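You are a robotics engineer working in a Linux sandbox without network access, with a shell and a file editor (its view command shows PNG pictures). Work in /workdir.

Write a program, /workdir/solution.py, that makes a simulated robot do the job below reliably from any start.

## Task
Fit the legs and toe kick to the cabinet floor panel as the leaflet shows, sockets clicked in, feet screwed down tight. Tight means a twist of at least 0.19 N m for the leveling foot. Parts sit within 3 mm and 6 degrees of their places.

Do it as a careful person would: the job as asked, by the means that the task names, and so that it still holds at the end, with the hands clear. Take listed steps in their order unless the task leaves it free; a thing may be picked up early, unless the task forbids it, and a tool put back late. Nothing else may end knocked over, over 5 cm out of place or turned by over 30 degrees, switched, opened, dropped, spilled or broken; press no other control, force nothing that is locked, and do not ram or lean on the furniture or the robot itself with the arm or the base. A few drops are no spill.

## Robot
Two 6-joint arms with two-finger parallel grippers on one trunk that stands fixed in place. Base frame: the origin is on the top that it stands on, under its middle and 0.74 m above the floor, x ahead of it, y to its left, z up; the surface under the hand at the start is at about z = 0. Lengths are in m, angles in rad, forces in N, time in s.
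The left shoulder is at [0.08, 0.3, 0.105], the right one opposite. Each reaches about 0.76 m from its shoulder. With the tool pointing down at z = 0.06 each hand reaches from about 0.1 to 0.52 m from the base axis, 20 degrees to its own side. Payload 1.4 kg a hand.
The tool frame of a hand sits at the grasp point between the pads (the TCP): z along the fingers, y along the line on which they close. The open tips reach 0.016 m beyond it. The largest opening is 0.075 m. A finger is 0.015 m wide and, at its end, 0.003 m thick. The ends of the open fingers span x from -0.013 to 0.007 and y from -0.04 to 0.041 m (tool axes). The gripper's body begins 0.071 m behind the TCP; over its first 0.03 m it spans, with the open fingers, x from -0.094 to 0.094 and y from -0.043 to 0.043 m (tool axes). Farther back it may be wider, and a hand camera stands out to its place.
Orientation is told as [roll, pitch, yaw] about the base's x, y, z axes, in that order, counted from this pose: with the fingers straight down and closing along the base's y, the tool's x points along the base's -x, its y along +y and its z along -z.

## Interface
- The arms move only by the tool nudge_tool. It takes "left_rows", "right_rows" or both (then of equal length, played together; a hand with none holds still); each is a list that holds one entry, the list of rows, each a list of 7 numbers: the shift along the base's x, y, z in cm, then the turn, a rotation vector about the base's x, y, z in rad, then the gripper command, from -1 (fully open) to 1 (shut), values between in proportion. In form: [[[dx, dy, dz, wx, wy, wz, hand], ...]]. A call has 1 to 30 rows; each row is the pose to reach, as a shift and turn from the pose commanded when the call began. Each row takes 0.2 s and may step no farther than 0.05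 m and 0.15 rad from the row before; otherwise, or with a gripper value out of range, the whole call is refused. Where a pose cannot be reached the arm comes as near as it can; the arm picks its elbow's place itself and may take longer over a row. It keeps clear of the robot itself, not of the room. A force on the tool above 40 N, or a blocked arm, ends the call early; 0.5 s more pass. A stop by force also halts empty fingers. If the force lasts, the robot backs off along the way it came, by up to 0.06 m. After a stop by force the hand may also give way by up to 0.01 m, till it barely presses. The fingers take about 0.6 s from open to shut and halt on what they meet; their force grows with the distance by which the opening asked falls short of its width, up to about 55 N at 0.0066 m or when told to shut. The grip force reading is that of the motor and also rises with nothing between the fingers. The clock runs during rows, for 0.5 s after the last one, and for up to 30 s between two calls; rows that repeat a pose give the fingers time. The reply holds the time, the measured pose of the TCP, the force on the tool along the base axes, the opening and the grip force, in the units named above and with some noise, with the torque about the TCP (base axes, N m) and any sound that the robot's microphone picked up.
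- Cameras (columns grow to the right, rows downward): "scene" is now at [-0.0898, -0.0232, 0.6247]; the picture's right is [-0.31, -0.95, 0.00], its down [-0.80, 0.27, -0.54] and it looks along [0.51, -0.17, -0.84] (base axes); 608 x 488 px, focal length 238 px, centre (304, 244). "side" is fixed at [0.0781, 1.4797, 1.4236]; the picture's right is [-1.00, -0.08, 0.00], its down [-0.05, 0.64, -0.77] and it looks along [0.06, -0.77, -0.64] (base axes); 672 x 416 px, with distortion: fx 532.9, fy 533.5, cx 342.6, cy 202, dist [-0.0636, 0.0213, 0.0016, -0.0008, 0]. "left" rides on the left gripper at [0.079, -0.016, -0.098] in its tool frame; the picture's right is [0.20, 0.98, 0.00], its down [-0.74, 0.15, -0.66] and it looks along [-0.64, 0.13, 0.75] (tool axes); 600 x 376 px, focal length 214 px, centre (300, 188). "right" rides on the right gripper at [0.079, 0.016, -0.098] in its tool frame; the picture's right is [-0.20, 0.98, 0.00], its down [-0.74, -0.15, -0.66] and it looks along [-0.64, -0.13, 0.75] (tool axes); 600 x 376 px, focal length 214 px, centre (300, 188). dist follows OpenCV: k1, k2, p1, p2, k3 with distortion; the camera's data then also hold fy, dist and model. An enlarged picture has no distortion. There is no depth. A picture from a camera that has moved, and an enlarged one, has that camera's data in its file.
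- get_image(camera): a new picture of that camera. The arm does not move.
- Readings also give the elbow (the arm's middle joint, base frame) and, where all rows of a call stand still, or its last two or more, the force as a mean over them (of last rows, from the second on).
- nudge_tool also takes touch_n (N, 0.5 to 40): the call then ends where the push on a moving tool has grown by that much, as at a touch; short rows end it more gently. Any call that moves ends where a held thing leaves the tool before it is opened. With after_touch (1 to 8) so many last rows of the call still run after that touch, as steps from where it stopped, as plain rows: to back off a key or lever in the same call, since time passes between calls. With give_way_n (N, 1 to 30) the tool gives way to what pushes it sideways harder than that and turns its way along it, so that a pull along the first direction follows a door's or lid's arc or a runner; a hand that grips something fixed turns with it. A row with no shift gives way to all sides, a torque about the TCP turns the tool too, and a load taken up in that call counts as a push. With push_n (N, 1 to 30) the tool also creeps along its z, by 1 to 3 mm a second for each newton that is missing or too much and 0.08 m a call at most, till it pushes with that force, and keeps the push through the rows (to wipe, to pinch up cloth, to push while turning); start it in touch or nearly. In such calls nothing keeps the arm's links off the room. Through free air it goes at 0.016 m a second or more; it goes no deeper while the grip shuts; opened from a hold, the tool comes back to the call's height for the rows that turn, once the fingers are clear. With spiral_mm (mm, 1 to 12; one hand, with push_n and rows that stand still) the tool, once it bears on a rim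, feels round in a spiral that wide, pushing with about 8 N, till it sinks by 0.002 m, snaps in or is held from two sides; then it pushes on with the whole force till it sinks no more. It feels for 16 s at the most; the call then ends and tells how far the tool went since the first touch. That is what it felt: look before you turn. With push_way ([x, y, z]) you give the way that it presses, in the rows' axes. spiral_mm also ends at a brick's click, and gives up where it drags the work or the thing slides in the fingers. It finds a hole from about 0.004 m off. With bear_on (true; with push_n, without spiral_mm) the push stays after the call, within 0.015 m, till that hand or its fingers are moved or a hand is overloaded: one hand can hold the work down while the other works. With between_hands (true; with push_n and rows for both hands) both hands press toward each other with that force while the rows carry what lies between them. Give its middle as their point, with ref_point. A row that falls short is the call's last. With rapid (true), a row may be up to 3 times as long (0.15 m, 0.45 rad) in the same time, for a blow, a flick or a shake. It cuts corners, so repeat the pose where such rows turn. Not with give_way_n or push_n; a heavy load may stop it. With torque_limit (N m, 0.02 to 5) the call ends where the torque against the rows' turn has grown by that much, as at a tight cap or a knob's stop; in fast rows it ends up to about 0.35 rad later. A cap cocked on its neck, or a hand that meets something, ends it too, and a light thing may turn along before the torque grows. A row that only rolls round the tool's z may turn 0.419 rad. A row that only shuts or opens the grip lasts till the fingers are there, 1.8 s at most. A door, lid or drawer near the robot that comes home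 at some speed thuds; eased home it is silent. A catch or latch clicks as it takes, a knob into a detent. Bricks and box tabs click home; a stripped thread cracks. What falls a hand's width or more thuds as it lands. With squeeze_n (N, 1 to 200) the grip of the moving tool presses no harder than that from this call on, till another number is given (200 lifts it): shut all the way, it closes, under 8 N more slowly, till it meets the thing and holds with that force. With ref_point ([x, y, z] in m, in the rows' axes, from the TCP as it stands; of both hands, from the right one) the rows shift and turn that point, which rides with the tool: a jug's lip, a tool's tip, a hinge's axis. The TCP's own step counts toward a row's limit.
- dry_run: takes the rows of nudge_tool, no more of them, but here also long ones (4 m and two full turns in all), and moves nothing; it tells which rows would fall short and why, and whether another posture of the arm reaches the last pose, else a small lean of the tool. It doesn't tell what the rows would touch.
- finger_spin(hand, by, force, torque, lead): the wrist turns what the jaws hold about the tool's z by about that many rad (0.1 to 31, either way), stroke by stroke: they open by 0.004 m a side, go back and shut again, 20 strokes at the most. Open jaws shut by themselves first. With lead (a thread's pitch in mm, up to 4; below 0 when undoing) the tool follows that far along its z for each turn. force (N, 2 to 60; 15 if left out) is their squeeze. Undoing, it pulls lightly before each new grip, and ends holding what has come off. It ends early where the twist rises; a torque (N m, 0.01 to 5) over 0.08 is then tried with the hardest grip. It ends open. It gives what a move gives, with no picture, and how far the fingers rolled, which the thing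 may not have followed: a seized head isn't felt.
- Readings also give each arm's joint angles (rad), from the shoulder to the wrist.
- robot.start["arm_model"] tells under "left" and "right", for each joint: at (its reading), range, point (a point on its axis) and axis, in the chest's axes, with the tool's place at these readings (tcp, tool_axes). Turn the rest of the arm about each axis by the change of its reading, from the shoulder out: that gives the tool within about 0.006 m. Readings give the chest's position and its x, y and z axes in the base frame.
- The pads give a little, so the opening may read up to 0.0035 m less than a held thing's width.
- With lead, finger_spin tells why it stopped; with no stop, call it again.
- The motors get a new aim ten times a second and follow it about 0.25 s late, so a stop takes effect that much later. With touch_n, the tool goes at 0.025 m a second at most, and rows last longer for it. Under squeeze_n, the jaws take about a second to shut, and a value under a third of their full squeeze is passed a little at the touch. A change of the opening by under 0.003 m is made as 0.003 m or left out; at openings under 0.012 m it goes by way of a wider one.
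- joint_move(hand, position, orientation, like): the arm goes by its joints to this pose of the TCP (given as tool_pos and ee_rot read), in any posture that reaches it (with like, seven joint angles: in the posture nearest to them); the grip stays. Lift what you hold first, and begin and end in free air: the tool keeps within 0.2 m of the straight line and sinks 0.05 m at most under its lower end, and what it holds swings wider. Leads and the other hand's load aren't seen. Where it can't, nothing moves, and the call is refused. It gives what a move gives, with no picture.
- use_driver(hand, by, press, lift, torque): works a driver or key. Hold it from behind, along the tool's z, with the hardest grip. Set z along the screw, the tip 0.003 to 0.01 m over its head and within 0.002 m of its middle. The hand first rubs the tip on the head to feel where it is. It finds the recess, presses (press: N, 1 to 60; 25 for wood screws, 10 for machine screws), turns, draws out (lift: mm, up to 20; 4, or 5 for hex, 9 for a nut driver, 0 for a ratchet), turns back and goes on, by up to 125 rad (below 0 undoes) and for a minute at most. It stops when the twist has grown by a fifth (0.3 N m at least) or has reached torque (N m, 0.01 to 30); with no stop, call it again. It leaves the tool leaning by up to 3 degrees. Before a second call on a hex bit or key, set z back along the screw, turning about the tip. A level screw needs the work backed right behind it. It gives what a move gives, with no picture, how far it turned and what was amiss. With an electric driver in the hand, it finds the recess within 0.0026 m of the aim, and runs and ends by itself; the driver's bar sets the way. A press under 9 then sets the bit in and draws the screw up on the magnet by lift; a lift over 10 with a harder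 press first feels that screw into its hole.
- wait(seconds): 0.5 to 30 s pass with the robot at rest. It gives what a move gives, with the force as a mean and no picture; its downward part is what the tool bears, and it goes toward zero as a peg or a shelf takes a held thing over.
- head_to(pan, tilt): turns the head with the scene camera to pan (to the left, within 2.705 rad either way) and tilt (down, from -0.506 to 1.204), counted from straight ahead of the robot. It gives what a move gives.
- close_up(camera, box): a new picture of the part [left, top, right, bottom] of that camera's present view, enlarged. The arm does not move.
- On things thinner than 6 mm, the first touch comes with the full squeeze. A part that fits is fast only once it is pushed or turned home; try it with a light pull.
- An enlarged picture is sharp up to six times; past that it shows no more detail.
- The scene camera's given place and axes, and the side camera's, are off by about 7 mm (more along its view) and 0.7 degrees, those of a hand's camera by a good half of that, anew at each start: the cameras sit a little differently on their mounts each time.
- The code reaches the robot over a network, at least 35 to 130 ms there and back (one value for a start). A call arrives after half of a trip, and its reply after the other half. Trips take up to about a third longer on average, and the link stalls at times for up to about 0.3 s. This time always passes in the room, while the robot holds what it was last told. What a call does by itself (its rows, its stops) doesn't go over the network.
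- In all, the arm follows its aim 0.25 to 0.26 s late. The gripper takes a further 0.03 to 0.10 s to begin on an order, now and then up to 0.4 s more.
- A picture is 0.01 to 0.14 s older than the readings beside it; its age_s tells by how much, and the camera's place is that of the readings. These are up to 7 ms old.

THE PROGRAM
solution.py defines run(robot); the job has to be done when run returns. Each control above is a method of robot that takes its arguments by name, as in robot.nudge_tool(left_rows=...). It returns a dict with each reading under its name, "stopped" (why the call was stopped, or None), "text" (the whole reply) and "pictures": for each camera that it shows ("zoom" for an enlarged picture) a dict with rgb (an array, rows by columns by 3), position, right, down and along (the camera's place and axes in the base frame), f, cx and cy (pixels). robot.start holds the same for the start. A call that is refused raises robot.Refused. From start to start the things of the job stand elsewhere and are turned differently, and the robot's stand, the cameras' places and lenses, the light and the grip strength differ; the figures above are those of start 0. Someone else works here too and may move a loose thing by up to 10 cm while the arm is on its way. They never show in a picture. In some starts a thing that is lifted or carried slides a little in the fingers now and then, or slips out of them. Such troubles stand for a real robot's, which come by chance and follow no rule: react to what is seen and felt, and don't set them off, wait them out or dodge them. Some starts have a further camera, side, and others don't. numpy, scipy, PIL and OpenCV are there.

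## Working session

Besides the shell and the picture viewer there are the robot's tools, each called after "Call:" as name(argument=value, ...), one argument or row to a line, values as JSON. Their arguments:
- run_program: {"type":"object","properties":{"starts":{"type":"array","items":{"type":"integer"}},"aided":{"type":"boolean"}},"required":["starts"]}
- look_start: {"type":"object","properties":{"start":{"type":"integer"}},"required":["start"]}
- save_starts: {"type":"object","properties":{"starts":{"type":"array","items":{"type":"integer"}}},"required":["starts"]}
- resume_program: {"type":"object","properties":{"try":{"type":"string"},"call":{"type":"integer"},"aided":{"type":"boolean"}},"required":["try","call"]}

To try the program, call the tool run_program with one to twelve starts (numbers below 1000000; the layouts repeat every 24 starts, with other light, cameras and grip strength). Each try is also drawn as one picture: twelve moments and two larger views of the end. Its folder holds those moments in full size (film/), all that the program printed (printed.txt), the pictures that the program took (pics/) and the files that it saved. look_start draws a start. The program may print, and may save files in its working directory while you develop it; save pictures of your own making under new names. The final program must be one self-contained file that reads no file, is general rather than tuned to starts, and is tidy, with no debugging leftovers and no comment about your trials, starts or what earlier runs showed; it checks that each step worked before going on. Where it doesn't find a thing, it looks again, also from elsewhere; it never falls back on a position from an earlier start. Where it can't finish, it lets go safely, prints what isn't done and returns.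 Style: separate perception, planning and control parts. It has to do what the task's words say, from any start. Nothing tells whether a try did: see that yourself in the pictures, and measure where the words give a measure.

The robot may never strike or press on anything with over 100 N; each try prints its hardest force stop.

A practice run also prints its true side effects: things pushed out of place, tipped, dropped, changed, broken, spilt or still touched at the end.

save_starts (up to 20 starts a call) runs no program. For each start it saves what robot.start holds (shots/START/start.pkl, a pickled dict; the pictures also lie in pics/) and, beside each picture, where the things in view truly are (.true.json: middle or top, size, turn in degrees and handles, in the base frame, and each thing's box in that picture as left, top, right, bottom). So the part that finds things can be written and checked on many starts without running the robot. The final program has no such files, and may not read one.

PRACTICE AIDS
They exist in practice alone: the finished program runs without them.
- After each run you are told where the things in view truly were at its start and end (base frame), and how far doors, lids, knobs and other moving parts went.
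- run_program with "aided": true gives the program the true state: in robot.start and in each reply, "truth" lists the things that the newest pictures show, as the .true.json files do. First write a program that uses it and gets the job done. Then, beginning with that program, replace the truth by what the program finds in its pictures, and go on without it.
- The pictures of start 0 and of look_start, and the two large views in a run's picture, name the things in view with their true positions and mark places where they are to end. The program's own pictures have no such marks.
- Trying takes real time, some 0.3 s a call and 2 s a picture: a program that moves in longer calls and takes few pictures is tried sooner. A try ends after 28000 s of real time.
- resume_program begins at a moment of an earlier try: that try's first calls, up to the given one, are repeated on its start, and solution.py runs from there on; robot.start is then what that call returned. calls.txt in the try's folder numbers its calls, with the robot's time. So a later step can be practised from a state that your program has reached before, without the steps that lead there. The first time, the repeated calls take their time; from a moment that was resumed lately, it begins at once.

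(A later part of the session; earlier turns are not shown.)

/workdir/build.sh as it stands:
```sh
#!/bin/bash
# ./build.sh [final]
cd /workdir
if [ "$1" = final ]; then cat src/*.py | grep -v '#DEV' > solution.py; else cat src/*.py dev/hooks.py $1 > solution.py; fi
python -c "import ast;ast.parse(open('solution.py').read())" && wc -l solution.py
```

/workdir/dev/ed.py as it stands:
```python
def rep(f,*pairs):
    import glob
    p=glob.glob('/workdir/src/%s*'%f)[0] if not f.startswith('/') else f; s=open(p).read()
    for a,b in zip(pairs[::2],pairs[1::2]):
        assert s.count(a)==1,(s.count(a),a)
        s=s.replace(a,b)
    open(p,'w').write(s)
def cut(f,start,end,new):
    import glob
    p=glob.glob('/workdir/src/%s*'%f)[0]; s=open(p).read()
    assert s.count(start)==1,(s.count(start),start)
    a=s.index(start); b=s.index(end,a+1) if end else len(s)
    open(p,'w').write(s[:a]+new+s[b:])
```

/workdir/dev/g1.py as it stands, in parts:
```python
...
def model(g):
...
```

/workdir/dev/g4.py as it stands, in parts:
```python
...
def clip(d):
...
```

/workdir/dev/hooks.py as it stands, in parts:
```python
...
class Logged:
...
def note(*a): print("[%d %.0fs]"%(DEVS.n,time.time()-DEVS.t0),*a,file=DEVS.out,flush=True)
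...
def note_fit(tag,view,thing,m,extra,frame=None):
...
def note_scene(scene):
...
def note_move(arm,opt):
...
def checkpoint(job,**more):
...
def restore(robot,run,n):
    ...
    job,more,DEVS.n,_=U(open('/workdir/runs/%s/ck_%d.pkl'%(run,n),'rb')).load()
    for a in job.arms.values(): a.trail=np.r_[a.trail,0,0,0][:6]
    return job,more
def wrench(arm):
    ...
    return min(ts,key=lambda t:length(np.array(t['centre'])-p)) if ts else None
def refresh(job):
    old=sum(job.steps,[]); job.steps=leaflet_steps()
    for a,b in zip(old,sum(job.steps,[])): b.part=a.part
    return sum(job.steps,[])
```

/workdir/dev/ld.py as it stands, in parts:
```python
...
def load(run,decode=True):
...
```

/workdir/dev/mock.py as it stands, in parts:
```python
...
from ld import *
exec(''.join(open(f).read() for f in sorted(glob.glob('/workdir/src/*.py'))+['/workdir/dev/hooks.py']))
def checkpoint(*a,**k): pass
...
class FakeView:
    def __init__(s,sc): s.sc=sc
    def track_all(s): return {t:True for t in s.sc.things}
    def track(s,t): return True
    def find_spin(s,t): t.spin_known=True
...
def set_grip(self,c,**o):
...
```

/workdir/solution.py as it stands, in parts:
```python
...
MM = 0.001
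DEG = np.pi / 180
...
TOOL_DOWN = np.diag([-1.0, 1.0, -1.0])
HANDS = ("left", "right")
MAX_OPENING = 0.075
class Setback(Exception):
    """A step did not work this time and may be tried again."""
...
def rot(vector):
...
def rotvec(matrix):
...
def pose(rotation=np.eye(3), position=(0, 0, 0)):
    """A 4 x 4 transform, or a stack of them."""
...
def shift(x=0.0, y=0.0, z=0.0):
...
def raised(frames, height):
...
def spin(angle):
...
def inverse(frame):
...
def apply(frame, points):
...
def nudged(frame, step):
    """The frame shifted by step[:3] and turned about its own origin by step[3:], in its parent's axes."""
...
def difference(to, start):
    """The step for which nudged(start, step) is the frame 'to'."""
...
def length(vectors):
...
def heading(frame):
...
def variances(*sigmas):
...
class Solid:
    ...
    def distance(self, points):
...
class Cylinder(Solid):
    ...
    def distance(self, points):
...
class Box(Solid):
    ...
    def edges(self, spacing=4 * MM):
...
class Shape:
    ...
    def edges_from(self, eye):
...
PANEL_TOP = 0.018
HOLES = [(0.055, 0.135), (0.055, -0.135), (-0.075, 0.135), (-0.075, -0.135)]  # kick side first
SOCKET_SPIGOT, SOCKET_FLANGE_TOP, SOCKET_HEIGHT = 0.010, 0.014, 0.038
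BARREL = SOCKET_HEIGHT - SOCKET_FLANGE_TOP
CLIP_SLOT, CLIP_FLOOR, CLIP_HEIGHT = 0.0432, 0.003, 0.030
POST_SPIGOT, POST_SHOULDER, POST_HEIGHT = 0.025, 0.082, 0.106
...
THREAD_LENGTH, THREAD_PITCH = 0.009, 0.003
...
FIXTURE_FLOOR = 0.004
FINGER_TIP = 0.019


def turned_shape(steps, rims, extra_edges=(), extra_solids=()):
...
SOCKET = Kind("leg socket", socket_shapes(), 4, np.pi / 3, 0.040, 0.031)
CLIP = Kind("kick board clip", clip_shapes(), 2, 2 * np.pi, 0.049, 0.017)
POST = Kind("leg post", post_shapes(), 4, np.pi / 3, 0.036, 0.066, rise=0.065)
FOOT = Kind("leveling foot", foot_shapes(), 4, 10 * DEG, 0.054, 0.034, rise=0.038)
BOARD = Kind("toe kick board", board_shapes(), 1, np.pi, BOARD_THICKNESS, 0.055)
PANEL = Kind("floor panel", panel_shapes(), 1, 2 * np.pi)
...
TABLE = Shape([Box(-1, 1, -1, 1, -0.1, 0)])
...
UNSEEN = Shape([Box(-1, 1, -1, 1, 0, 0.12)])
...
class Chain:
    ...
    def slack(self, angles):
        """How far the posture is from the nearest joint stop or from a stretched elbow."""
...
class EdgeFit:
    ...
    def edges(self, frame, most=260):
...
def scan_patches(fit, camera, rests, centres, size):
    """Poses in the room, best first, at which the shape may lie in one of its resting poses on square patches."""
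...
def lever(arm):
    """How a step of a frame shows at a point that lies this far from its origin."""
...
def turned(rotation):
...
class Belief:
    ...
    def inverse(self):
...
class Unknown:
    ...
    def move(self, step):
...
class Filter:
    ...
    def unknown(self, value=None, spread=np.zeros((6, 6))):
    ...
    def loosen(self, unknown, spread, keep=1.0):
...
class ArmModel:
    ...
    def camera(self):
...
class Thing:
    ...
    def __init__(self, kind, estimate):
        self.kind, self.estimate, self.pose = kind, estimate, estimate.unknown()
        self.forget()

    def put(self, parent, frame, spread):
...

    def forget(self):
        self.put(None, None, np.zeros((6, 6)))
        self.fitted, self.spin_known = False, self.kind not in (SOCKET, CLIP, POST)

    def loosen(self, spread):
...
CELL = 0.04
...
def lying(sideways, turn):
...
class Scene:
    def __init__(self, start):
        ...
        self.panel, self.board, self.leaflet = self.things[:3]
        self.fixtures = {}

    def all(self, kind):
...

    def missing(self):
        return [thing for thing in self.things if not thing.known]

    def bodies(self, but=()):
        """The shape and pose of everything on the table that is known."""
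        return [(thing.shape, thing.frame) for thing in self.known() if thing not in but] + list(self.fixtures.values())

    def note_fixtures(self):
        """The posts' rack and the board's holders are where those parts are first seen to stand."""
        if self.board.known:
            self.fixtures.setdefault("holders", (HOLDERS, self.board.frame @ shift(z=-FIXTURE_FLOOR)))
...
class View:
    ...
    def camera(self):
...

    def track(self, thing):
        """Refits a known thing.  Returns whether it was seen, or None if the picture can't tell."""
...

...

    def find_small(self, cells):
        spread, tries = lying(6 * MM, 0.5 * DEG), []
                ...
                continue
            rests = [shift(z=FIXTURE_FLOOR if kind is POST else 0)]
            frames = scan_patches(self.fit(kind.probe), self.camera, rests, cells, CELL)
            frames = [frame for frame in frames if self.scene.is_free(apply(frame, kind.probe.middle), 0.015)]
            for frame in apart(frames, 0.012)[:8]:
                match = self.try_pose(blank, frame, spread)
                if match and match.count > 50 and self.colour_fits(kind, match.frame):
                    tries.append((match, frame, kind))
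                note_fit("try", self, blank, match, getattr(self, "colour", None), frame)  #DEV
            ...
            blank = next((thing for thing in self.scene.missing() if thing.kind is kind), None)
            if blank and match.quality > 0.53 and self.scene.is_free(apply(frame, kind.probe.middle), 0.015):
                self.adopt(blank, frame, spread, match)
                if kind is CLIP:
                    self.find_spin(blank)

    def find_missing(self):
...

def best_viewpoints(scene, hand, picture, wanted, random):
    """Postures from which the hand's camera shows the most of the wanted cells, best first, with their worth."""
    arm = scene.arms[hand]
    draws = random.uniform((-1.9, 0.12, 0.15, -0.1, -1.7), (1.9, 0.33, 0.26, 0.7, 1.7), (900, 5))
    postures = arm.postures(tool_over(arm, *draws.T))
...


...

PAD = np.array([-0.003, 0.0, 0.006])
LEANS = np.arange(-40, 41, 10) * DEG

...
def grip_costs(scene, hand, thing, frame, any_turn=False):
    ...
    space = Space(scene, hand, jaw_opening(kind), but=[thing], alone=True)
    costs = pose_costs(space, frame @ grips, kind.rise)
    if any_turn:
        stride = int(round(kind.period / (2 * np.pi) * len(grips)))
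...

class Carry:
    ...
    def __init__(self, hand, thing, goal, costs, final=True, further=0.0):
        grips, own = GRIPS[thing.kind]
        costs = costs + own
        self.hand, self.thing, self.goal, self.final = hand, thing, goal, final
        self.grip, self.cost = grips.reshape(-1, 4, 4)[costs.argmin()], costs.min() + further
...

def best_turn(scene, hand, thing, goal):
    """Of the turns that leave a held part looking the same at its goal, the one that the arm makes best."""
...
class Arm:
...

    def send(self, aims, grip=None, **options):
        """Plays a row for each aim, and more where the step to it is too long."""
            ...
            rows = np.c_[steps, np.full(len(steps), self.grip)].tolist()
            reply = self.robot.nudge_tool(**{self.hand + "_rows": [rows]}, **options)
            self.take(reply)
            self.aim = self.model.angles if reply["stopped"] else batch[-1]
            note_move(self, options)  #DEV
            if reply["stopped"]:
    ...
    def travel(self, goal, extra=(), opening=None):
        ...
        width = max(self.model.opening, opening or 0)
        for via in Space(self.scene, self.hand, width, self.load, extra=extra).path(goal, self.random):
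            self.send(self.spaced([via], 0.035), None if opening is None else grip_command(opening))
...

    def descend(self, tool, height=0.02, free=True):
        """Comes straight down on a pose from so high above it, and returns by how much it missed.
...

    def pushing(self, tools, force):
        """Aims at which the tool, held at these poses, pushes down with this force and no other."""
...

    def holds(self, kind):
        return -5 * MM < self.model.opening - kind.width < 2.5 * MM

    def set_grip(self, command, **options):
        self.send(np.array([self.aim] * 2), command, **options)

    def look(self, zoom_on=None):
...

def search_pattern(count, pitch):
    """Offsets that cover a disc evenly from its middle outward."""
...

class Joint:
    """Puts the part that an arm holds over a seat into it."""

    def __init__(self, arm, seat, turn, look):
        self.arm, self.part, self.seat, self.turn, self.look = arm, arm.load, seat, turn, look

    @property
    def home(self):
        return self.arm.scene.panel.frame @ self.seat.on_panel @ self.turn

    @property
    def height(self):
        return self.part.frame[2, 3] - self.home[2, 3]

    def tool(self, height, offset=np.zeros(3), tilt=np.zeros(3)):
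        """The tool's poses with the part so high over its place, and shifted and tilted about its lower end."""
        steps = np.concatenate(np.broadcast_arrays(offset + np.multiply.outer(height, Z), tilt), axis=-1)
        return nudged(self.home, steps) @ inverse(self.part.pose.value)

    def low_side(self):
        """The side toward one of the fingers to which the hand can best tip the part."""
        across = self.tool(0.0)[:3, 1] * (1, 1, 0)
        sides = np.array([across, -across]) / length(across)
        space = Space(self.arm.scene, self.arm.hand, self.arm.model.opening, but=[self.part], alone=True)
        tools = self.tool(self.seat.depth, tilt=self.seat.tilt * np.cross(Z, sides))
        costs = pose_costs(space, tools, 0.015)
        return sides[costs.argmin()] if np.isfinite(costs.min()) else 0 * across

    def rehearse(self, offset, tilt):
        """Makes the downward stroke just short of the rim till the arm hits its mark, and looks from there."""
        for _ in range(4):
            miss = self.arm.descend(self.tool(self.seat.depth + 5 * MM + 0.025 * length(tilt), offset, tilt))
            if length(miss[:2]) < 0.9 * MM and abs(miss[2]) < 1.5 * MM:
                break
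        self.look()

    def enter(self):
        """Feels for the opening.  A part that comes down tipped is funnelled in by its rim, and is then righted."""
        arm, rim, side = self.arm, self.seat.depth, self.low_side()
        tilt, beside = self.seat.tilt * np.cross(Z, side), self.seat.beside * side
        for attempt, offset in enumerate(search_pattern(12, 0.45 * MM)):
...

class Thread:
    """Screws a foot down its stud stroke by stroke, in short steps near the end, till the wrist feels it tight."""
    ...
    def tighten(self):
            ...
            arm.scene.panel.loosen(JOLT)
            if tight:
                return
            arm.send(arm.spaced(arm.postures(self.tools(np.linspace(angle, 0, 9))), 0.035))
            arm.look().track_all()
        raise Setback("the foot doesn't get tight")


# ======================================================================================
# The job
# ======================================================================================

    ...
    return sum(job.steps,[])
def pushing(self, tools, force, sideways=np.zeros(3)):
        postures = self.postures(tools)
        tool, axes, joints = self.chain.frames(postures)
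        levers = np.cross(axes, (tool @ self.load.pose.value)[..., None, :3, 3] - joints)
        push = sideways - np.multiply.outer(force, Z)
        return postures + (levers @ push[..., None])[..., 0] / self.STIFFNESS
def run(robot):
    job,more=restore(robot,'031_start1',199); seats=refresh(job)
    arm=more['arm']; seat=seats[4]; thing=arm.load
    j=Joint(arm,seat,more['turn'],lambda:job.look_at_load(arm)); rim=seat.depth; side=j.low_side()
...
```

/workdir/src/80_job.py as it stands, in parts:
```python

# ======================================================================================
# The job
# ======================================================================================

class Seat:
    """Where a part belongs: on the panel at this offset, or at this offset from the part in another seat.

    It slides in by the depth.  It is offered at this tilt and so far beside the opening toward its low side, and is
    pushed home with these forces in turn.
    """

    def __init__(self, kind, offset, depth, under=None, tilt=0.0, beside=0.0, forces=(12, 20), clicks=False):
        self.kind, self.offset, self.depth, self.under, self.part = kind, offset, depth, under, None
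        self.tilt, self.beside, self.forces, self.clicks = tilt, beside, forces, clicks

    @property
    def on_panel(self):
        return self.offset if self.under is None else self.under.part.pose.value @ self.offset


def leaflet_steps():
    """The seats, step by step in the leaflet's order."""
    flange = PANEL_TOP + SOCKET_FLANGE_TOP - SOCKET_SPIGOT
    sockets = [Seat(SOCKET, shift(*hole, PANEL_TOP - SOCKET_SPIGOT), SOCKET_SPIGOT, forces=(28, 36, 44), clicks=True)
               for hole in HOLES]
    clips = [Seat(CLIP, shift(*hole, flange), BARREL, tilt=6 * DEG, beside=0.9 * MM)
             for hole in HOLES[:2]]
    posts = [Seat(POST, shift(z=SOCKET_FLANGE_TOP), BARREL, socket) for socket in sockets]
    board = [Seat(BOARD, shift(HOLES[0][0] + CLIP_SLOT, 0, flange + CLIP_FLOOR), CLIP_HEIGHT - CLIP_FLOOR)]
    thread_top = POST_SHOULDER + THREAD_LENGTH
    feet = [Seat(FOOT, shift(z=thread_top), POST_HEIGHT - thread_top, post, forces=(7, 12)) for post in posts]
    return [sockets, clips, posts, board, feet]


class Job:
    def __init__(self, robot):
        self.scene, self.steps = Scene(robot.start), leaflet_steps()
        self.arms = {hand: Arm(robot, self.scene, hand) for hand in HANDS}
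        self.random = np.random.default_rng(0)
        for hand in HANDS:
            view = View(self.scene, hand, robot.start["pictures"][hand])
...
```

View /workdir/pics/a.png

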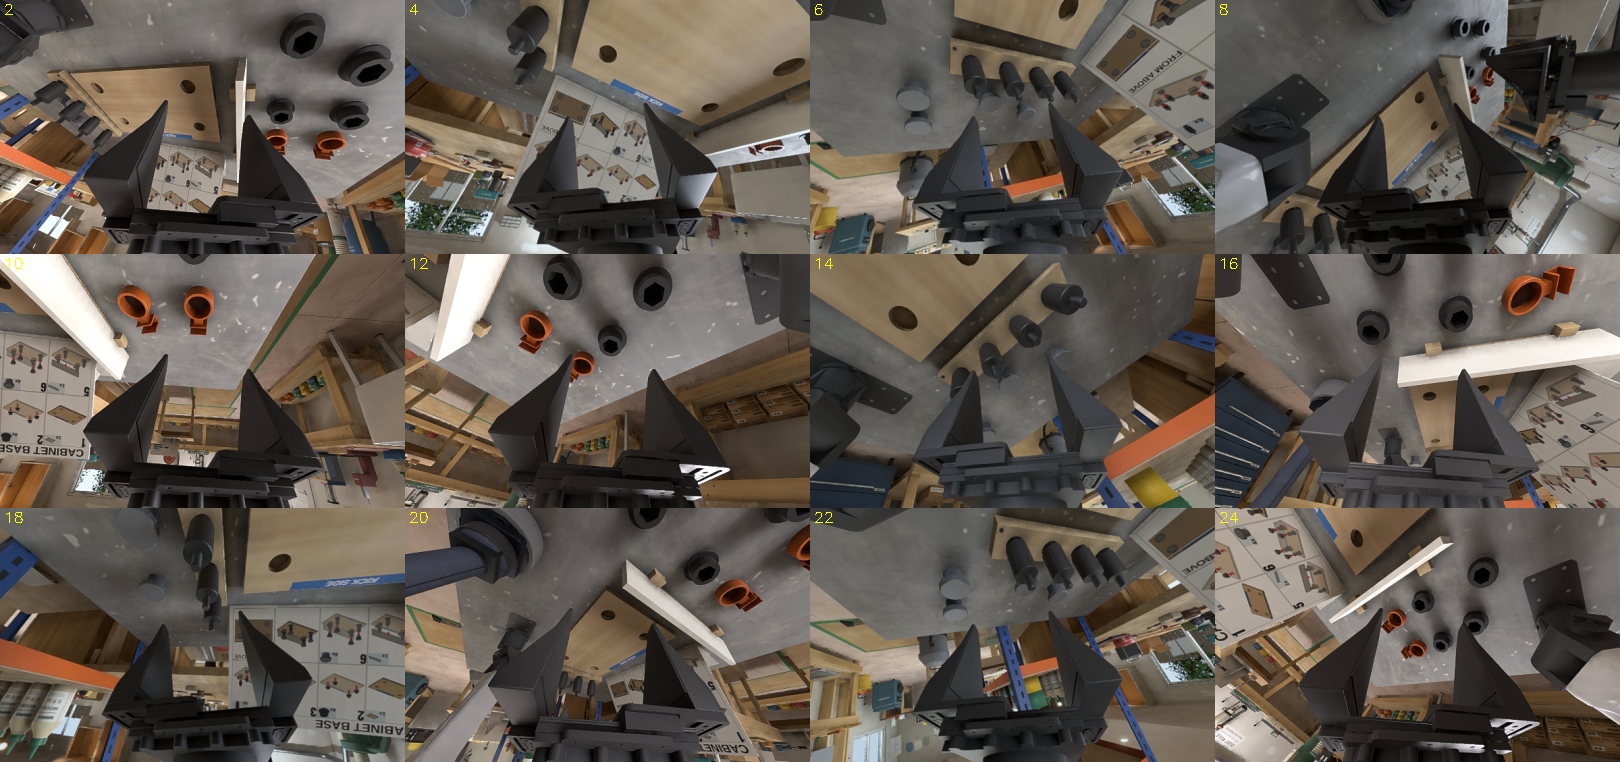

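```bash
cd /workdir; cat > /tmp/e.py <<'EOF'
import sys; sys.path.insert(0,'dev')
from ed import *
rep('20','0.0432, 0.003, 0.030','0.0438, 0.003, 0.030','''FINGER_TIP = 0.019
''','''FINGER_TIP = 0.019
PAD = np.array([-0.003, 0.0, 0.006])
''')
rep('65','''PAD = np.array([-0.003, 0.0, 0.006])
''','','''        costs = costs + own
        self.hand''','''        costs = costs + own
        self.hand''')
rep('65','''    costs = pose_costs(space, frame @ grips, kind.rise)
''','''    costs = pose_costs(space, frame @ grips, kind.rise) + scene.random.uniform(0, scene.whim, grips.shape[:2])
''')
# ---- Thing
rep('50','''        self.kind, self.estimate, self.pose = kind, estimate, estimate.unknown()
''','''        self.kind, self.estimate, self.pose = kind, estimate, estimate.unknown()
        self.last_seen = None
''','''    def forget(self):
''','''    def forget(self):
        if self.known:
            self.last_seen = self.frame[:3, 3] * (1, 1, 0)
''','''    @property
    def known(self):
''','''    def leeway(self):
        """The spread by which it may have been pushed about, or have slid in the fingers."""
        if self.held:
            pivot = lever(self.pose.value[:3, 3] - PAD)
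            return pivot @ variances(4 * MM, 0.4 * MM, 4 * MM, 1.2 * DEG, 7 * DEG, 4 * DEG) @ pivot.T
        rocking = (2 * MM, 1.5 * DEG, 1.5 * DEG) if self.fitted else (0.2 * MM, 0.1 * DEG, 0.1 * DEG)
        return variances(4 * MM, 4 * MM, rocking, (1.5 if self.shape.radius > 0.1 else 6) * DEG)

    @property
    def held(self):
        return isinstance(self.parent, ArmModel)

    @property
    def known(self):
''')
# ---- Scene
rep('55','''        self.fixtures = {}
''','''        self.fixtures, self.hunches = {}, []
        self.random, self.whim = np.random.default_rng(0), 0.0
''','''    def missing(self):
        return [thing for thing in self.things if not thing.known]
''','''    def missing(self):
        return [thing for thing in self.things if thing.pose.value is None]

    def floor(self, point, kind):
        """The height at which a part of this kind rests there."""
        if self.panel.known and PANEL.shape.distance(apply(inverse(self.panel.frame), point))[0] < 1 * MM:
            return PANEL_TOP
        shape, frame = self.fixtures.get("rack", (TABLE, pose()))
        return FIXTURE_FLOOR if kind is POST and shape.distance(apply(inverse(frame), point))[0] < 1 * MM else 0.0
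''')
cut('55','    def track(self','    def track_all','''    def track(self, thing, leeway=1.0):
        """Refits a known thing.  Returns whether it was seen, or None if the picture can't tell."""
        frame, spread = self.prior(thing)
        fit, small = self.fit(thing.shape, thing), thing.shape.radius < 0.1
        size = self.picture.focal * thing.shape.radius / length(apply(frame, thing.shape.middle)[0])
        shown = len(fit.edges(frame, most=10 ** 4))
        share = shown / max(1, len(thing.shape.edges_from(inverse(frame)[:3, 3])))
        if size < 15 or shown < 25 or share < (0.4 if small else 0.1):
            return None
        match = fit.best(frame, spread)
        seen = bool(match and match.quality > 0.36 and match.surprise < 30)
        if not seen or match.quality < 0.6:
            slope, extra = self.predict(thing).slope[:, thing.pose.span], leeway ** 2 * thing.leeway()
            other = fit.best(frame, spread + slope @ extra @ slope.T)
            if other and other.count > 45 and other.quality > max(0.48, seen and match.quality + 0.09):
                note("   MOVED", thing.kind.name, match and round(match.quality, 2), 1e3 * difference(self.camera @ other.frame, thing.frame))  #DEV
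                thing.loosen(extra)
                match, seen = other, True
        note_fit("track", self, thing, match, seen)  #DEV
        if seen:
            self.accept(thing, match)
        elif share > (0.7 if small else 0.3) and size > 22:
            thing.misses += 1
        return seen

''')
rep('55','''            rests = [shift(z=FIXTURE_FLOOR if kind is POST else 0)]
            frames = scan_patches(self.fit(kind.probe), self.camera, rests, cells, CELL)
''','''            centres = [cell + self.scene.floor(cell, kind) * Z for cell in cells]
            frames = scan_patches(self.fit(kind.probe), self.camera, [pose()], centres, CELL)
            frames = [shift(*frame[:2, 3], self.scene.floor(frame[:3, 3] * (1, 1, 0), kind)) for frame in frames]
''','''                if match and match.count > 50 and self.colour_fits(kind, match.frame):
''','''                if match and match.count > 44 and match.quality > 0.43 and self.colour_fits(kind, match.frame):
''','''            if blank and match.quality > 0.53 and self.scene.is_free(apply(frame, kind.probe.middle), 0.015):
                self.adopt(blank, frame, spread, match)
                if kind is CLIP:
                    self.find_spin(blank)
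''','''            if blank is None or not self.scene.is_free(apply(frame, kind.probe.middle), 0.015):
                continue
            if self.convinces(kind, match):
                self.adopt(blank, frame, spread, match)
                if kind is CLIP:
                    self.find_spin(blank)
''','''    def find_small(self''','''    def convinces(self, kind, match):
        """A fair match is only a hunch, till a picture from elsewhere bears it out."""
        place, eye = (self.camera @ match.frame)[:3, 3], self.camera[:3, 3]
        repeated = any(kind is sort and length(place - there) < 8 * MM and length(eye - seen_from) > 0.05
                       for sort, there, seen_from in self.scene.hunches)
        self.scene.hunches.append((kind, place, eye))
        return repeated or match.quality > 0.53 and match.count > 50

    def find_small(self''')
# ---- Arm
rep('70','''            reply = self.robot.nudge_tool(**{self.hand + "_rows": [rows]}, **options)
''','''            reply = self.robot.nudge_tool(**{self.hand + "_rows": [rows]})
''','def send(self, aims, grip=None, **options)','def send(self, aims, grip=None)','note_move(self, options)','note_move(self, None)',
'''    def set_grip(self, command, **options):
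        self.send(np.array([self.aim] * 2), command, **options)
''','''    def set_grip(self, command):
        self.send(np.array([self.aim] * 2), command)
''','''        self.random = np.random.default_rng(0)
''','','path(goal, self.random)','path(goal, self.scene.random)')
cut('70','    def pushing(','    def holds','''    def pushing(self, tools, force, sideways=np.zeros(3)):
        """Aims at which the tool, held at these poses, pushes down with this force and so much sideways."""
        postures = self.postures(tools)
        tool, axes, joints = self.chain.frames(postures)
        levers = np.cross(axes, apply(tool, [self.load.pose.value[:3, 3] if self.load else PAD]) - joints)
        push = sideways - np.multiply.outer(force, Z)
        return postures + (levers @ push[..., None])[..., 0] / self.STIFFNESS

''')
cut('75','def search_pattern(','class Thread','''class Joint:
    """Puts the part that an arm holds over a seat into it."""

    BEATS = np.arange(24)
    SWELL = np.r_[np.linspace(0.2, 1, 20), 0.8, 0.4, 0, 0]
    STIR = 2.6 * SWELL[:, None] * np.c_[np.cos(1.05 * BEATS), np.sin(1.05 * BEATS), 0 * BEATS]
    WAG = 2.5 * DEG * SWELL * np.sin(0.65 * BEATS)

    def __init__(self, arm, seat, turn, look):
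        self.arm, self.part, self.seat, self.turn, self.look = arm, arm.load, seat, turn, look

    @property
    def home(self):
        return self.arm.scene.panel.frame @ self.seat.on_panel @ self.turn

    @property
    def height(self):
        return self.part.frame[2, 3] - self.home[2, 3]

    @property
    def offset(self):
        return (self.part.frame[:3, 3] - self.home[:3, 3]) * (1, 1, 0)

    @property
    def is_in(self):
        note("   at", 1e3 * difference(self.part.frame, raised(self.home, self.seat.depth)))  #DEV
        return self.height < 0.83 * self.seat.depth

    def tool(self, height, offset=np.zeros(3), turn=0.0):
        """The tool's poses with the part so high over its place, and shifted and turned."""
        steps = np.broadcast_arrays(offset + np.multiply.outer(height, Z), np.multiply.outer(turn, Z))
        return nudged(self.home, np.concatenate(steps, axis=-1)) @ inverse(self.part.pose.value)

    def rehearse(self):
        """Makes the downward stroke just short of the rim till the arm hits its mark, and looks from there."""
        for _ in range(3):
            miss = self.arm.descend(self.tool(self.seat.depth + 6 * MM))
            if length(miss[:2]) < 1.1 * MM and abs(miss[2]) < 1.5 * MM:
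                break
        self.look()

    def enter(self):
        """Sets the part on the opening and, unless it sinks in at once, stirs it about there under a light push."""
        arm = self.arm
        for attempt in range(5):
            self.rehearse()
            aside = attempt * 0.4 * MM * (spin(2.4 * attempt) @ np.r_[X, 0])[:3]
            arm.descend(self.tool(self.seat.depth - 2.5 * MM, aside), 0.022, free=False)
            arm.send(arm.pushing(self.tool(self.height - np.array([0, 1, 2, 2]) * MM, self.offset), np.array([3, 5, 5, 5])))
            arm.scene.panel.loosen(JOLT)
            if self.is_in:
                return
            arm.send(arm.pushing(self.tool(self.height - 1 * MM, aside, self.WAG), 5.0, self.STIR))
            arm.scene.panel.loosen(4 * JOLT)
            if self.is_in:
                return
            arm.rise(0.014)
        raise Setback(f"the {self.part.kind.name} doesn't go in")

    def push_home(self):
        """Slides the part down, and pushes it ever harder till it is home."""
        arm, offset = self.arm, self.offset
        arm.send(arm.pushing(self.tool(np.linspace(self.height, 0, 6), offset), 4.0))
        arm.heard = ""
        for force in self.seat.forces:
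            arm.send(arm.pushing(self.tool(np.zeros(8), offset), force * np.array([2, 4, 6, 7, 8, 8, 8, 8]) / 8))
            arm.send(arm.pushing(self.tool(np.zeros(4), offset), force * np.array([3, 2, 1, 0]) / 4))
            note("   pushed", force, 1e3 * difference(self.part.frame, self.home), arm.heard)  #DEV
            if "snap" in arm.heard or self.height < (0.8 if self.seat.clicks else 3) * MM:
                return
            arm.send(arm.pushing(self.tool(self.height - 2 * MM, offset, self.WAG), 6.0, 0.7 * self.STIR))
        raise Setback(f"the {self.part.kind.name} doesn't go home")


''')
rep('75','''            if tight:
                return
            arm.send(arm.spaced(arm.postures(self.tools(np.linspace(angle, 0, 9))), 0.035))
            arm.look().track_all()
''','''            arm.send(arm.spaced(arm.postures(self.tools(np.linspace(angle, 0, 9))), 0.035))
            arm.look().track_all()
            note("   foot", tight, 1e3 * self.height)  #DEV
            if tight and self.height < 2.2 * MM:
                return
            if tight:
                raise Setback("the foot jams before it is down")
''')
open('src/80_job.py','w').write('''

# ======================================================================================
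# The job
# ======================================================================================

class Seat:
    """Where a part belongs: on the panel at this offset, or at this offset from the part in another seat.

    It slides in by the depth, and is pushed home with these forces in turn.
    """

    def __init__(self, kind, offset, depth, under=None, forces=(12, 20), clicks=False):
        self.kind, self.offset, self.depth, self.under = kind, offset, depth, under
        self.forces, self.clicks, self.part, self.done = forces, clicks, None, False

    @property
    def on_panel(self):
        return self.offset if self.under is None else self.under.part.pose.value @ self.offset


def leaflet_seats():
    """The seats in the leaflet's order."""
    flange = PANEL_TOP + SOCKET_FLANGE_TOP - SOCKET_SPIGOT
    thread_top = POST_SHOULDER + THREAD_LENGTH
    sockets = [Seat(SOCKET, shift(*hole, PANEL_TOP - SOCKET_SPIGOT), SOCKET_SPIGOT, forces=(28, 36, 44), clicks=True)
               for hole in HOLES]
    clips = [Seat(CLIP, shift(*hole, flange), BARREL) for hole in HOLES[:2]]
    posts = [Seat(POST, shift(z=SOCKET_FLANGE_TOP), BARREL, socket) for socket in sockets]
    board = Seat(BOARD, shift(HOLES[0][0] + CLIP_SLOT, 0, flange + CLIP_FLOOR), CLIP_HEIGHT - CLIP_FLOOR)
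    feet = [Seat(FOOT, shift(z=thread_top), POST_HEIGHT - thread_top, post, forces=(7, 12)) for post in posts]
    return sockets + clips + posts + [board] + feet


class Job:
    ATTEMPTS = 10

    def __init__(self, robot):
        self.robot, self.scene, self.seats = robot, Scene(robot.start), leaflet_seats()
        self.arms = {hand: Arm(robot, self.scene, hand) for hand in HANDS}
        self.carry = None
        for hand in HANDS:
            view = View(self.scene, hand, robot.start["pictures"][hand])
            view.calibrate_mount()
        self.picture = view.picture

    # ---- finding things

    def observe(self, arm):
        """Takes a wide picture, refits what is known and looks for the rest.  Returns what was seen and searched."""
        view = arm.look()
        seen = view.track_all()
        for thing in seen:
            if thing.misses >= 2 and not thing.fitted and not thing.held:
                note("FORGET", thing.kind.name, thing.frame[:3, 3])  #DEV
                thing.forget()
        return seen, view.find_missing() if self.scene.missing() else None

    def survey(self, enough, tries):
        """Looks over the table from ever new viewpoints till enough() is known."""
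        scene = self.scene
        reach = {hand: length(CELLS[:, :2] - scene.arms[hand].chain.base) for hand in HANDS}
        shared = np.all([distance < 0.55 for distance in reach.values()], axis=0)
        ahead = np.clip(0.3 + CELLS[:, 0] / 0.15, 0.1, 1) * np.clip((0.75 - abs(CELLS[:, 1])) / 0.3, 0, 1)
        wanted = {hand: ahead * (reach[hand] < 0.52) * (1.0 + shared) for hand in HANDS}
        for _ in range(tries):
            if enough():
                return
            likely = scene.likely_cells()
            options = [(worth, hand, posture) for hand in HANDS
                       for worth, posture in best_viewpoints(scene, hand, self.picture, wanted[hand] * likely)]
            for _, hand, posture in sorted(options, key=lambda option: -option[0]):
                arm = self.arms[hand]
                try:
                    arm.travel(posture, extra=[(UNSEEN, pose())], opening=None if arm.load else MAX_OPENING)
                except Stopped:
                    raise
                except Setback:
                    continue
                searched = self.observe(arm)[1]
                for looker in HANDS:
                    wanted[looker][searched] *= 0.15 if looker == hand else 0.4
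                note_scene(scene)  #DEV
                break

    def inspect(self, arm, thing, closely=True):
        """Looks at a part that the hand is about to take."""
        turning = closely and thing.kind in (SOCKET, CLIP)
        thing.spin_known &= not turning
        seen = self.observe(arm)[0][thing]
        if thing.known and (closely or seen is False):
            view = arm.look(zoom_on=apply(thing.frame, thing.kind.shape.corners))
            seen = view.track(thing) or seen
            if seen and turning:
                view.find_spin(thing)
        if seen is False and not thing.fitted:
            thing.forget()
            raise Setback(f"the {thing.kind.name} is not where it was")
        if turning and not thing.spin_known:
            raise Setback(f"the picture doesn't tell how the {thing.kind.name} is turned")

    def look_at_load(self, arm):
        """Refits the held part, which may have slid in the fingers, and what lies below it."""
        thing = arm.load
        thing.loosen(0.12 ** 2 * thing.leeway())
        seen = self.observe(arm)[0][thing]
        corners = apply(thing.frame, thing.shape.corners)
        view = arm.look(zoom_on=np.vstack([corners, corners - 0.03 * Z]))
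        seen = view.track_all()[thing] or seen
        if seen is False and not view.track(thing, leeway=2.5):
            raise Setback(f"the {thing.kind.name} doesn't sit in the fingers as it did")
        if not thing.spin_known:
            view.find_spin(thing)
        if not self.scene.panel.known:
            raise Setback("the panel is not where it was")

    # ---- carrying

    def park(self, arm):
        side = np.sign(arm.chain.base[1])
        posture = arm.model.postures(tool_over(arm.model, side * 50 * DEG, 0.2, 0.2, 20 * DEG))
        if length(arm.model.angles - posture) > 0.1:
            arm.travel(posture)

    def make_way(self, arm):
        self.park(next(other for other in self.arms.values() if other is not arm))

    def pick(self, carry):
        arm, thing, kind = self.arms[carry.hand], carry.thing, carry.thing.kind
        self.make_way(arm)
        arm.travel(arm.postures(raised(thing.frame @ carry.grip, kind.rise)), opening=jaw_opening(kind))
        self.inspect(arm, thing)
        carry = plan_carry(self.scene, carry.hand, thing, carry.goal, carry.final)
        if np.isinf(carry.cost):
            raise Setback(f"no grip on the {kind.name}")
        hover = raised(thing.frame @ carry.grip, kind.rise)
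        if length(difference(hover, arm.model.frame) * np.repeat([1, 0.05], 3)) > 0.012:
            arm.travel(arm.postures(hover))
        arm.descend(raised(thing.frame @ carry.grip, 0.5 * kind.rise), 0.5 * kind.rise)
        self.inspect(arm, thing, closely=False)
        for _ in range(3):
            miss = arm.descend(thing.frame @ carry.grip, 0.5 * kind.rise)
            note("pick miss", 1e3 * miss, 1e3 * arm.trail)  #DEV
            if length(miss[:2]) < 1.5 * MM and abs(miss[2]) < 2 * MM:
                break
        arm.set_grip(1.0)
        note("gripped", arm.model.opening, kind.width)  #DEV
        if not arm.holds(kind):
            thing.loosen(thing.leeway())
            raise Setback(f"the fingers missed the {kind.name}")
        thing.put(arm.model, centred(inverse(arm.model.frame) @ thing.frame, kind), np.zeros((6, 6)))
        thing.loosen(0.35 ** 2 * thing.leeway() + variances([0.4 * MM] * 3, [0.8 * DEG] * 3))
        arm.load, self.carry = thing, carry
        arm.rise(kind.rise + 3 * MM)

    def bring_over(self, arm, goal):
        """Brings the held part over the pose that goal() gives.  Returns the turn with which it is to go there."""
        thing = arm.load
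        self.make_way(arm)
        if not thing.spin_known:
            self.look_at_load(arm)
        turn = best_turn(self.scene, arm.hand, thing, goal())
        arm.travel(arm.postures(raised(goal() @ turn, thing.kind.rise) @ inverse(thing.pose.value)))
        self.look_at_load(arm)
        return turn

    def let_go(self, arm, parent, frame, spread):
        thing = arm.load
        arm.load = self.carry = None
        thing.put(parent, frame, spread)
        arm.set_grip(grip_command(jaw_opening(thing.kind)))
        arm.rise(thing.kind.rise + 3 * MM)

    def set_down(self, arm, stop):
        thing = arm.load
        turn = self.bring_over(arm, lambda: stop)
        arm.descend(raised(stop @ turn, 8 * MM) @ inverse(thing.pose.value))
        arm.descend(raised(stop @ turn, -3 * MM) @ inverse(thing.pose.value), free=False)
        self.let_go(arm, None, shift(*thing.frame[:2, 3], stop[2, 3]) @ spin(heading(thing.frame)), lying(1.5 * MM, 2 * DEG))

    # ---- assembling

    def fetch(self, seat):
        """Gets a part for the seat into a hand that can bring it there."""
        scene = self.scene
        while not (self.carry and self.carry.final):
            if self.carry:
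                self.set_down(self.arms[self.carry.hand], self.carry.goal)
            self.survey(lambda: scene.panel.known and scene.loose(seat.kind), 14)
            if not (scene.panel.known and scene.loose(seat.kind)):
                raise Setback(f"the {seat.kind.name if scene.panel.known else 'panel'} can't be found")
            goal = scene.panel.frame @ seat.on_panel
            in_the_way = [thing for thing in scene.loose(seat.kind) if length(thing.frame[:2, 3] - goal[:2, 3]) < 0.045]
            carry = plan_fitting(scene, in_the_way or scene.loose(seat.kind), goal)
            note("CARRY", carry.hand, seat.kind.name, carry.thing.frame[:3, 3], carry.goal[:3, 3], carry.final, carry.cost, rotvec(carry.grip[:3, :3] @ TOOL_DOWN) / DEG)  #DEV
            self.pick(carry)

    def fit(self, seat):
        panel = self.scene.panel
        self.fetch(seat)
        arm, thing = self.arms[self.carry.hand], self.carry.thing
        self.survey(lambda: panel.known, 14)
        turn = self.bring_over(arm, lambda: panel.frame @ seat.on_panel)
        joint = Joint(arm, seat, turn, lambda: self.look_at_load(arm))
        joint.enter()
        joint.push_home()
        place, thing.fitted, seat.part = seat.on_panel @ turn, True, thing
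        self.let_go(arm, panel, place, variances([0.5 * MM] * 3, [0.5 * DEG] * 2, 2 * DEG))
        if thing.kind is BOARD:
            thing.loosen(variances(0, 3 * MM, 0, 0, 0, 0))
        self.observe(arm)
        off = difference(thing.pose.value, place)
        note("FITTED", thing.kind.name, 1e3 * off)  #DEV
        if length(off[:3]) > 2.5 * MM or length(off[3:5]) > 4 * DEG:
            thing.fitted, seat.part = False, None
            raise Setback(f"the {thing.kind.name} doesn't sit in its place")

    def screw_down(self, seat):
        foot = seat.part
        foot.pose.value = shift(*foot.pose.value[:3, 3])
        hand, grip, sweep = plan_strokes(self.scene, foot)
        arm = self.arms[hand]
        thread = Thread(arm, foot, seat.under.part, grip, sweep)
        self.make_way(arm)
        arm.travel(arm.postures(raised(thread.tools(0.0), 0.02)), opening=thread.GAP)
        self.inspect(arm, foot, closely=False)
        arm.move(thread.tools(0.0))
        thread.tighten()
        arm.rise(0.022)

    def recover(self, put_down):
        """After a setback: gets each hand clear, and finds out whether it still holds its part."""
        for arm in self.arms.values():
            if arm.load and not arm.holds(arm.load.kind):
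                note("LOST", arm.load.kind.name, arm.model.opening)  #DEV
                arm.load.forget()
                arm.load = self.carry = None
            if not arm.load and arm.grip > 0.9:
                arm.set_grip(grip_command(arm.model.opening + 0.02))
            arm.get_clear()
            if arm.load and put_down and arm.load.kind is not BOARD:
                self.carry = plan_putting_down(self.scene, arm.hand, arm.load)

    def complete(self, seat):
        for attempt in range(self.ATTEMPTS):
            try:
                if attempt:
                    self.recover(put_down=attempt % 3 == 0)
                self.scene.whim = 0.5 * attempt
                checkpoint(self)  #DEV
                if seat.part is None:
                    self.fit(seat)
                if seat.kind is FOOT:
                    self.screw_down(seat)
                seat.done = True
                return
            except (Setback, self.robot.Refused) as setback:
                note("SETBACK", setback)  #DEV
                print(f"Setback with a {seat.kind.name}: {str(setback)[:120]}")

    def assemble(self):
        self.survey(lambda: not self.scene.missing(), 12)
        self.scene.note_fixtures()
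        for seat in self.seats:
            self.complete(seat)
            if not seat.done:
                return

    def withdraw(self):
        """Puts down what a hand still holds, and takes both hands away."""
        for _ in range(3):
            try:
                self.recover(put_down=True)
                if self.carry:
                    self.set_down(self.arms[self.carry.hand], self.carry.goal)
                for arm in self.arms.values():
                    self.park(arm)
                return
            except (Setback, self.robot.Refused) as setback:
                print(f"Setback in withdrawing: {str(setback)[:120]}")


def centred(frame, kind):
    """The pose in the tool's frame that a part takes when the closing pads square and centre it."""
    if kind is BOARD:
        normal = frame[:3, 0] * np.sign(frame[1, 0])
        turn = np.cross(normal, Y)
    else:
        turn = np.cross(frame[:3, 2], frame[:3, 2] * (1, 0, 1))
    held_at = apply(frame, kind.grip_height * Z)[0] * (1, 0, 1)
    return pose(rot(turn) @ frame[:3, :3], held_at) @ shift(z=-kind.grip_height)


def run(robot):
    robot = Logged(robot)  #DEV
    job = Job(robot)
    job.assemble()
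    job.withdraw()
    undone = [seat.kind.name for seat in job.seats if not seat.done]
    print("Not fitted: " + ", ".join(undone) if undone else "All parts are fitted and the feet are tight.")
''')
rep('55','''    def floor(self''','''    def loose(self, kind):
        return [thing for thing in self.all(kind) if thing.known and not thing.fitted]

    def likely_cells(self):
        """What is missing most likely lies where it was last seen, where there was a hunch, or near its fellows."""
        kinds = {thing.kind for thing in self.missing()}
        leads = [(thing.last_seen, 0.11, 20) for thing in self.missing() if thing.last_seen is not None]
        leads += [(place, 0.04, 20) for kind, place, _ in self.hunches if kind in kinds and self.is_free(place + 0.03 * Z, 0)]
        leads += [(thing.frame[:3, 3], 0.18, 4) for kind in kinds for thing in self.loose(kind)]
        bumps = [weight * np.exp(-(length(CELLS - place) / width) ** 2) for place, width, weight in leads]
        return 1 + np.max(bumps + [np.zeros(len(CELLS))], axis=0)

    def floor(self''')
rep('60','def best_viewpoints(scene, hand, picture, wanted, random)','def best_viewpoints(scene, hand, picture, wanted)','draws = random.uniform((-1.9','draws = scene.random.uniform((-1.9')
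rep('65','''def best_turn(''','''def plan_putting_down(scene, hand, thing):
    """A carry that takes a held part, gripped as it is, to the nearest free spot."""
    space = Space(scene, hand, jaw_opening(thing.kind), but=[thing], alone=True)
    stops = np.array(free_spots(scene, thing, [hand])[:12])[:, None] @ spin(np.arange(0, 360, 20) * DEG)
    costs = pose_costs(space, stops @ inverse(thing.pose.value), thing.kind.rise)
    if np.isinf(costs).all():
        raise Setback(f"there is no room to put the {thing.kind.name} down")
    return Carry(hand, thing, stops.reshape(-1, 4, 4)[costs.argmin()], 0.0, final=False)


def best_turn(''')
rep('70','''    def descend(''','''    def get_clear(self):
        """Rises, as far as the arm can, till the hand and its load are off everything."""
        heights = np.arange(0, 0.081, 0.008)
        postures = self.model.postures(raised(self.model.frame, heights))
        gaps = Space(self.scene, self.hand, self.model.opening, self.load, alone=True).clearances(postures).min(axis=1)
        reachable = np.minimum.accumulate(self.chain.slack(postures)) > 0
        best = np.argmax(np.minimum(gaps, 0.012) * reachable + reachable + (gaps < 0.012) * 0.01 * heights)
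        if best:
            self.rise(heights[best] + 2 * MM)

    def descend(''')
rep('/workdir/dev/hooks.py','''    for a in job.arms.values(): a.trail=np.r_[a.trail,0,0,0][:6]
''','','''def refresh(job):
    old=sum(job.steps,[]); job.steps=leaflet_steps()
    for a,b in zip(old,sum(job.steps,[])): b.part=a.part
    return sum(job.steps,[])
''','''def refresh(job):
    old=job.seats; job.seats=leaflet_seats()
    for a,b in zip(old,job.seats): b.part,b.done=a.part,a.done
def go_on(robot,run,n):
    job,more=restore(robot,run,n); refresh(job)
    for seat in job.seats:
        if not seat.done:
            job.complete(seat)
            if not seat.done: break
    job.withdraw(); print([s.kind.name for s in job.seats if not s.done])
''')
EOF
python /tmp/e.py; ./build.sh; python -m pyflakes solution.py 2>/dev/null | head; sed -n 1,60p dev/mock.py
```

```text
2122 solution.py
# planning-only rehearsal on the saved starts
import sys,glob,json,pickle
from ld import *
exec(''.join(open(f).read() for f in sorted(glob.glob('/workdir/src/*.py'))+['/workdir/dev/hooks.py']))
def checkpoint(*a,**k): pass
def note_move(*a): pass
class FakeView:
    def __init__(s,sc): s.sc=sc
    def track_all(s): return {t:True for t in s.sc.things}
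    def track(s,t): return True
    def find_spin(s,t): t.spin_known=True
class FR:
    def __init__(s,st): s.start=st
STAT=dict(rows=0,calls=0)
def follow(self,postures,pace=0.035,grips=None,**o):
    aims=self.aims_along(postures,pace); T=self.chain.forward(np.vstack([self.aim,aims])); d=difference(T[1:],T[:-1])
    assert length(d[:,:3]).max()<.05 and length(d[:,3:]).max()<.15,(length(d[:,:3]).max(),length(d[:,3:]).max())
    STAT['rows']+=len(aims); STAT['calls']+=1
    self.aim=aims[-1]; self.model.angles=postures[-1]
    if grips is not None: self.model.opening=(1-grips)/2*.075
def set_grip(self,c,**o):
    near=min((t for t in self.scene.known() if t.kind.width),key=lambda t:length(apply(t.frame,t.kind.grip_height*Z)[0]-self.model.frame[:3,3]))
    self.model.opening=near.kind.width if c>.99 else (1-c)/2*.075
Arm.follow=follow; Arm.set_grip=set_grip; Arm.look=lambda s,zoom_on=None: FakeView(s.scene)
def push_home(self,arm,seat,turn):
    thing,panel=arm.load,self.scene.panel
    arm.move(panel.frame@seat.on_panel@turn@inverse(thing.pose.value))
    self.let_go(arm,panel,seat.on_panel@turn,np.zeros((6,6))); thing.fitted,seat.part=True,thing
Job.push_home=push_home
def make(s):
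    st=pickle.load(open(f'/workdir/shots/{s}/start.pkl','rb')); job=Job(FR(st)); sc=job.scene; th={}
    for f in glob.glob(f'/workdir/shots/{s}/pics/*.true.json'):
        for t in json.load(open(f))['things']: th[(t['name'],tuple(t['centre']))]=t
    post0=min(k[1] for k in th if k[0]=='leg post')
    for t in th.values():
        k={'cabinet floor panel':PANEL,'base floor':PANEL,'cabinet base leaflet':LEAFLET}.get(t['name']) or next((k for k in KINDS if k.name==t['name']),None)
        b=next((x for x in sc.missing() if x.kind is k),None)
        if b is None: continue
        b.put(None,shift(*t['centre'])@spin((t['yaw']+90)*DEG)@shift(*-k.shape.middle),np.zeros((6,6))); b.spin_known=True
    if not sc.panel.known: sc.panel.put(None,shift(post0[0]+.09,post0[1]+.255),np.zeros((6,6)))
    if not sc.leaflet.known: sc.leaflet.put(None,sc.panel.frame@shift(.19),np.zeros((6,6)))
    sc.note_fixtures(); return job
if __name__=='__main__':
  for s in map(int,sys.argv[2:]):
    DEVS.out=sys.stdout if sys.argv[1]=='v' else open('/tmp/mock.txt','w')
    job=make(s); t=time.time(); STAT.update(rows=0,calls=0); miss=[t.kind.name for t in job.scene.missing()]
    try: job.assemble(); res='ok'
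    except Setback as e: res='SETBACK '+str(e)
    DEVS.out.flush(); print(s,miss,res,sum(x.part is not None for st in job.steps for x in st),STAT,'%.0fs'%(time.time()-t))
```

```bash
cd /workdir; wc -l src/*.py | tail -1; grep -n "def leaflet_seats\|def get_clear\|def plan_putting_down\|def convinces" src/*.py; cp -r src /workdir/src_bak_0; ls runs | tail -2
```

```text
  2047 total
src/55_scene.py:231:    def convinces(self, kind, match):
src/65_grips.py:117:def plan_putting_down(scene, hand, thing):
src/70_control.py:76:    def get_clear(self):
src/80_job.py:22:def leaflet_seats():
031_start1
032_start1
```

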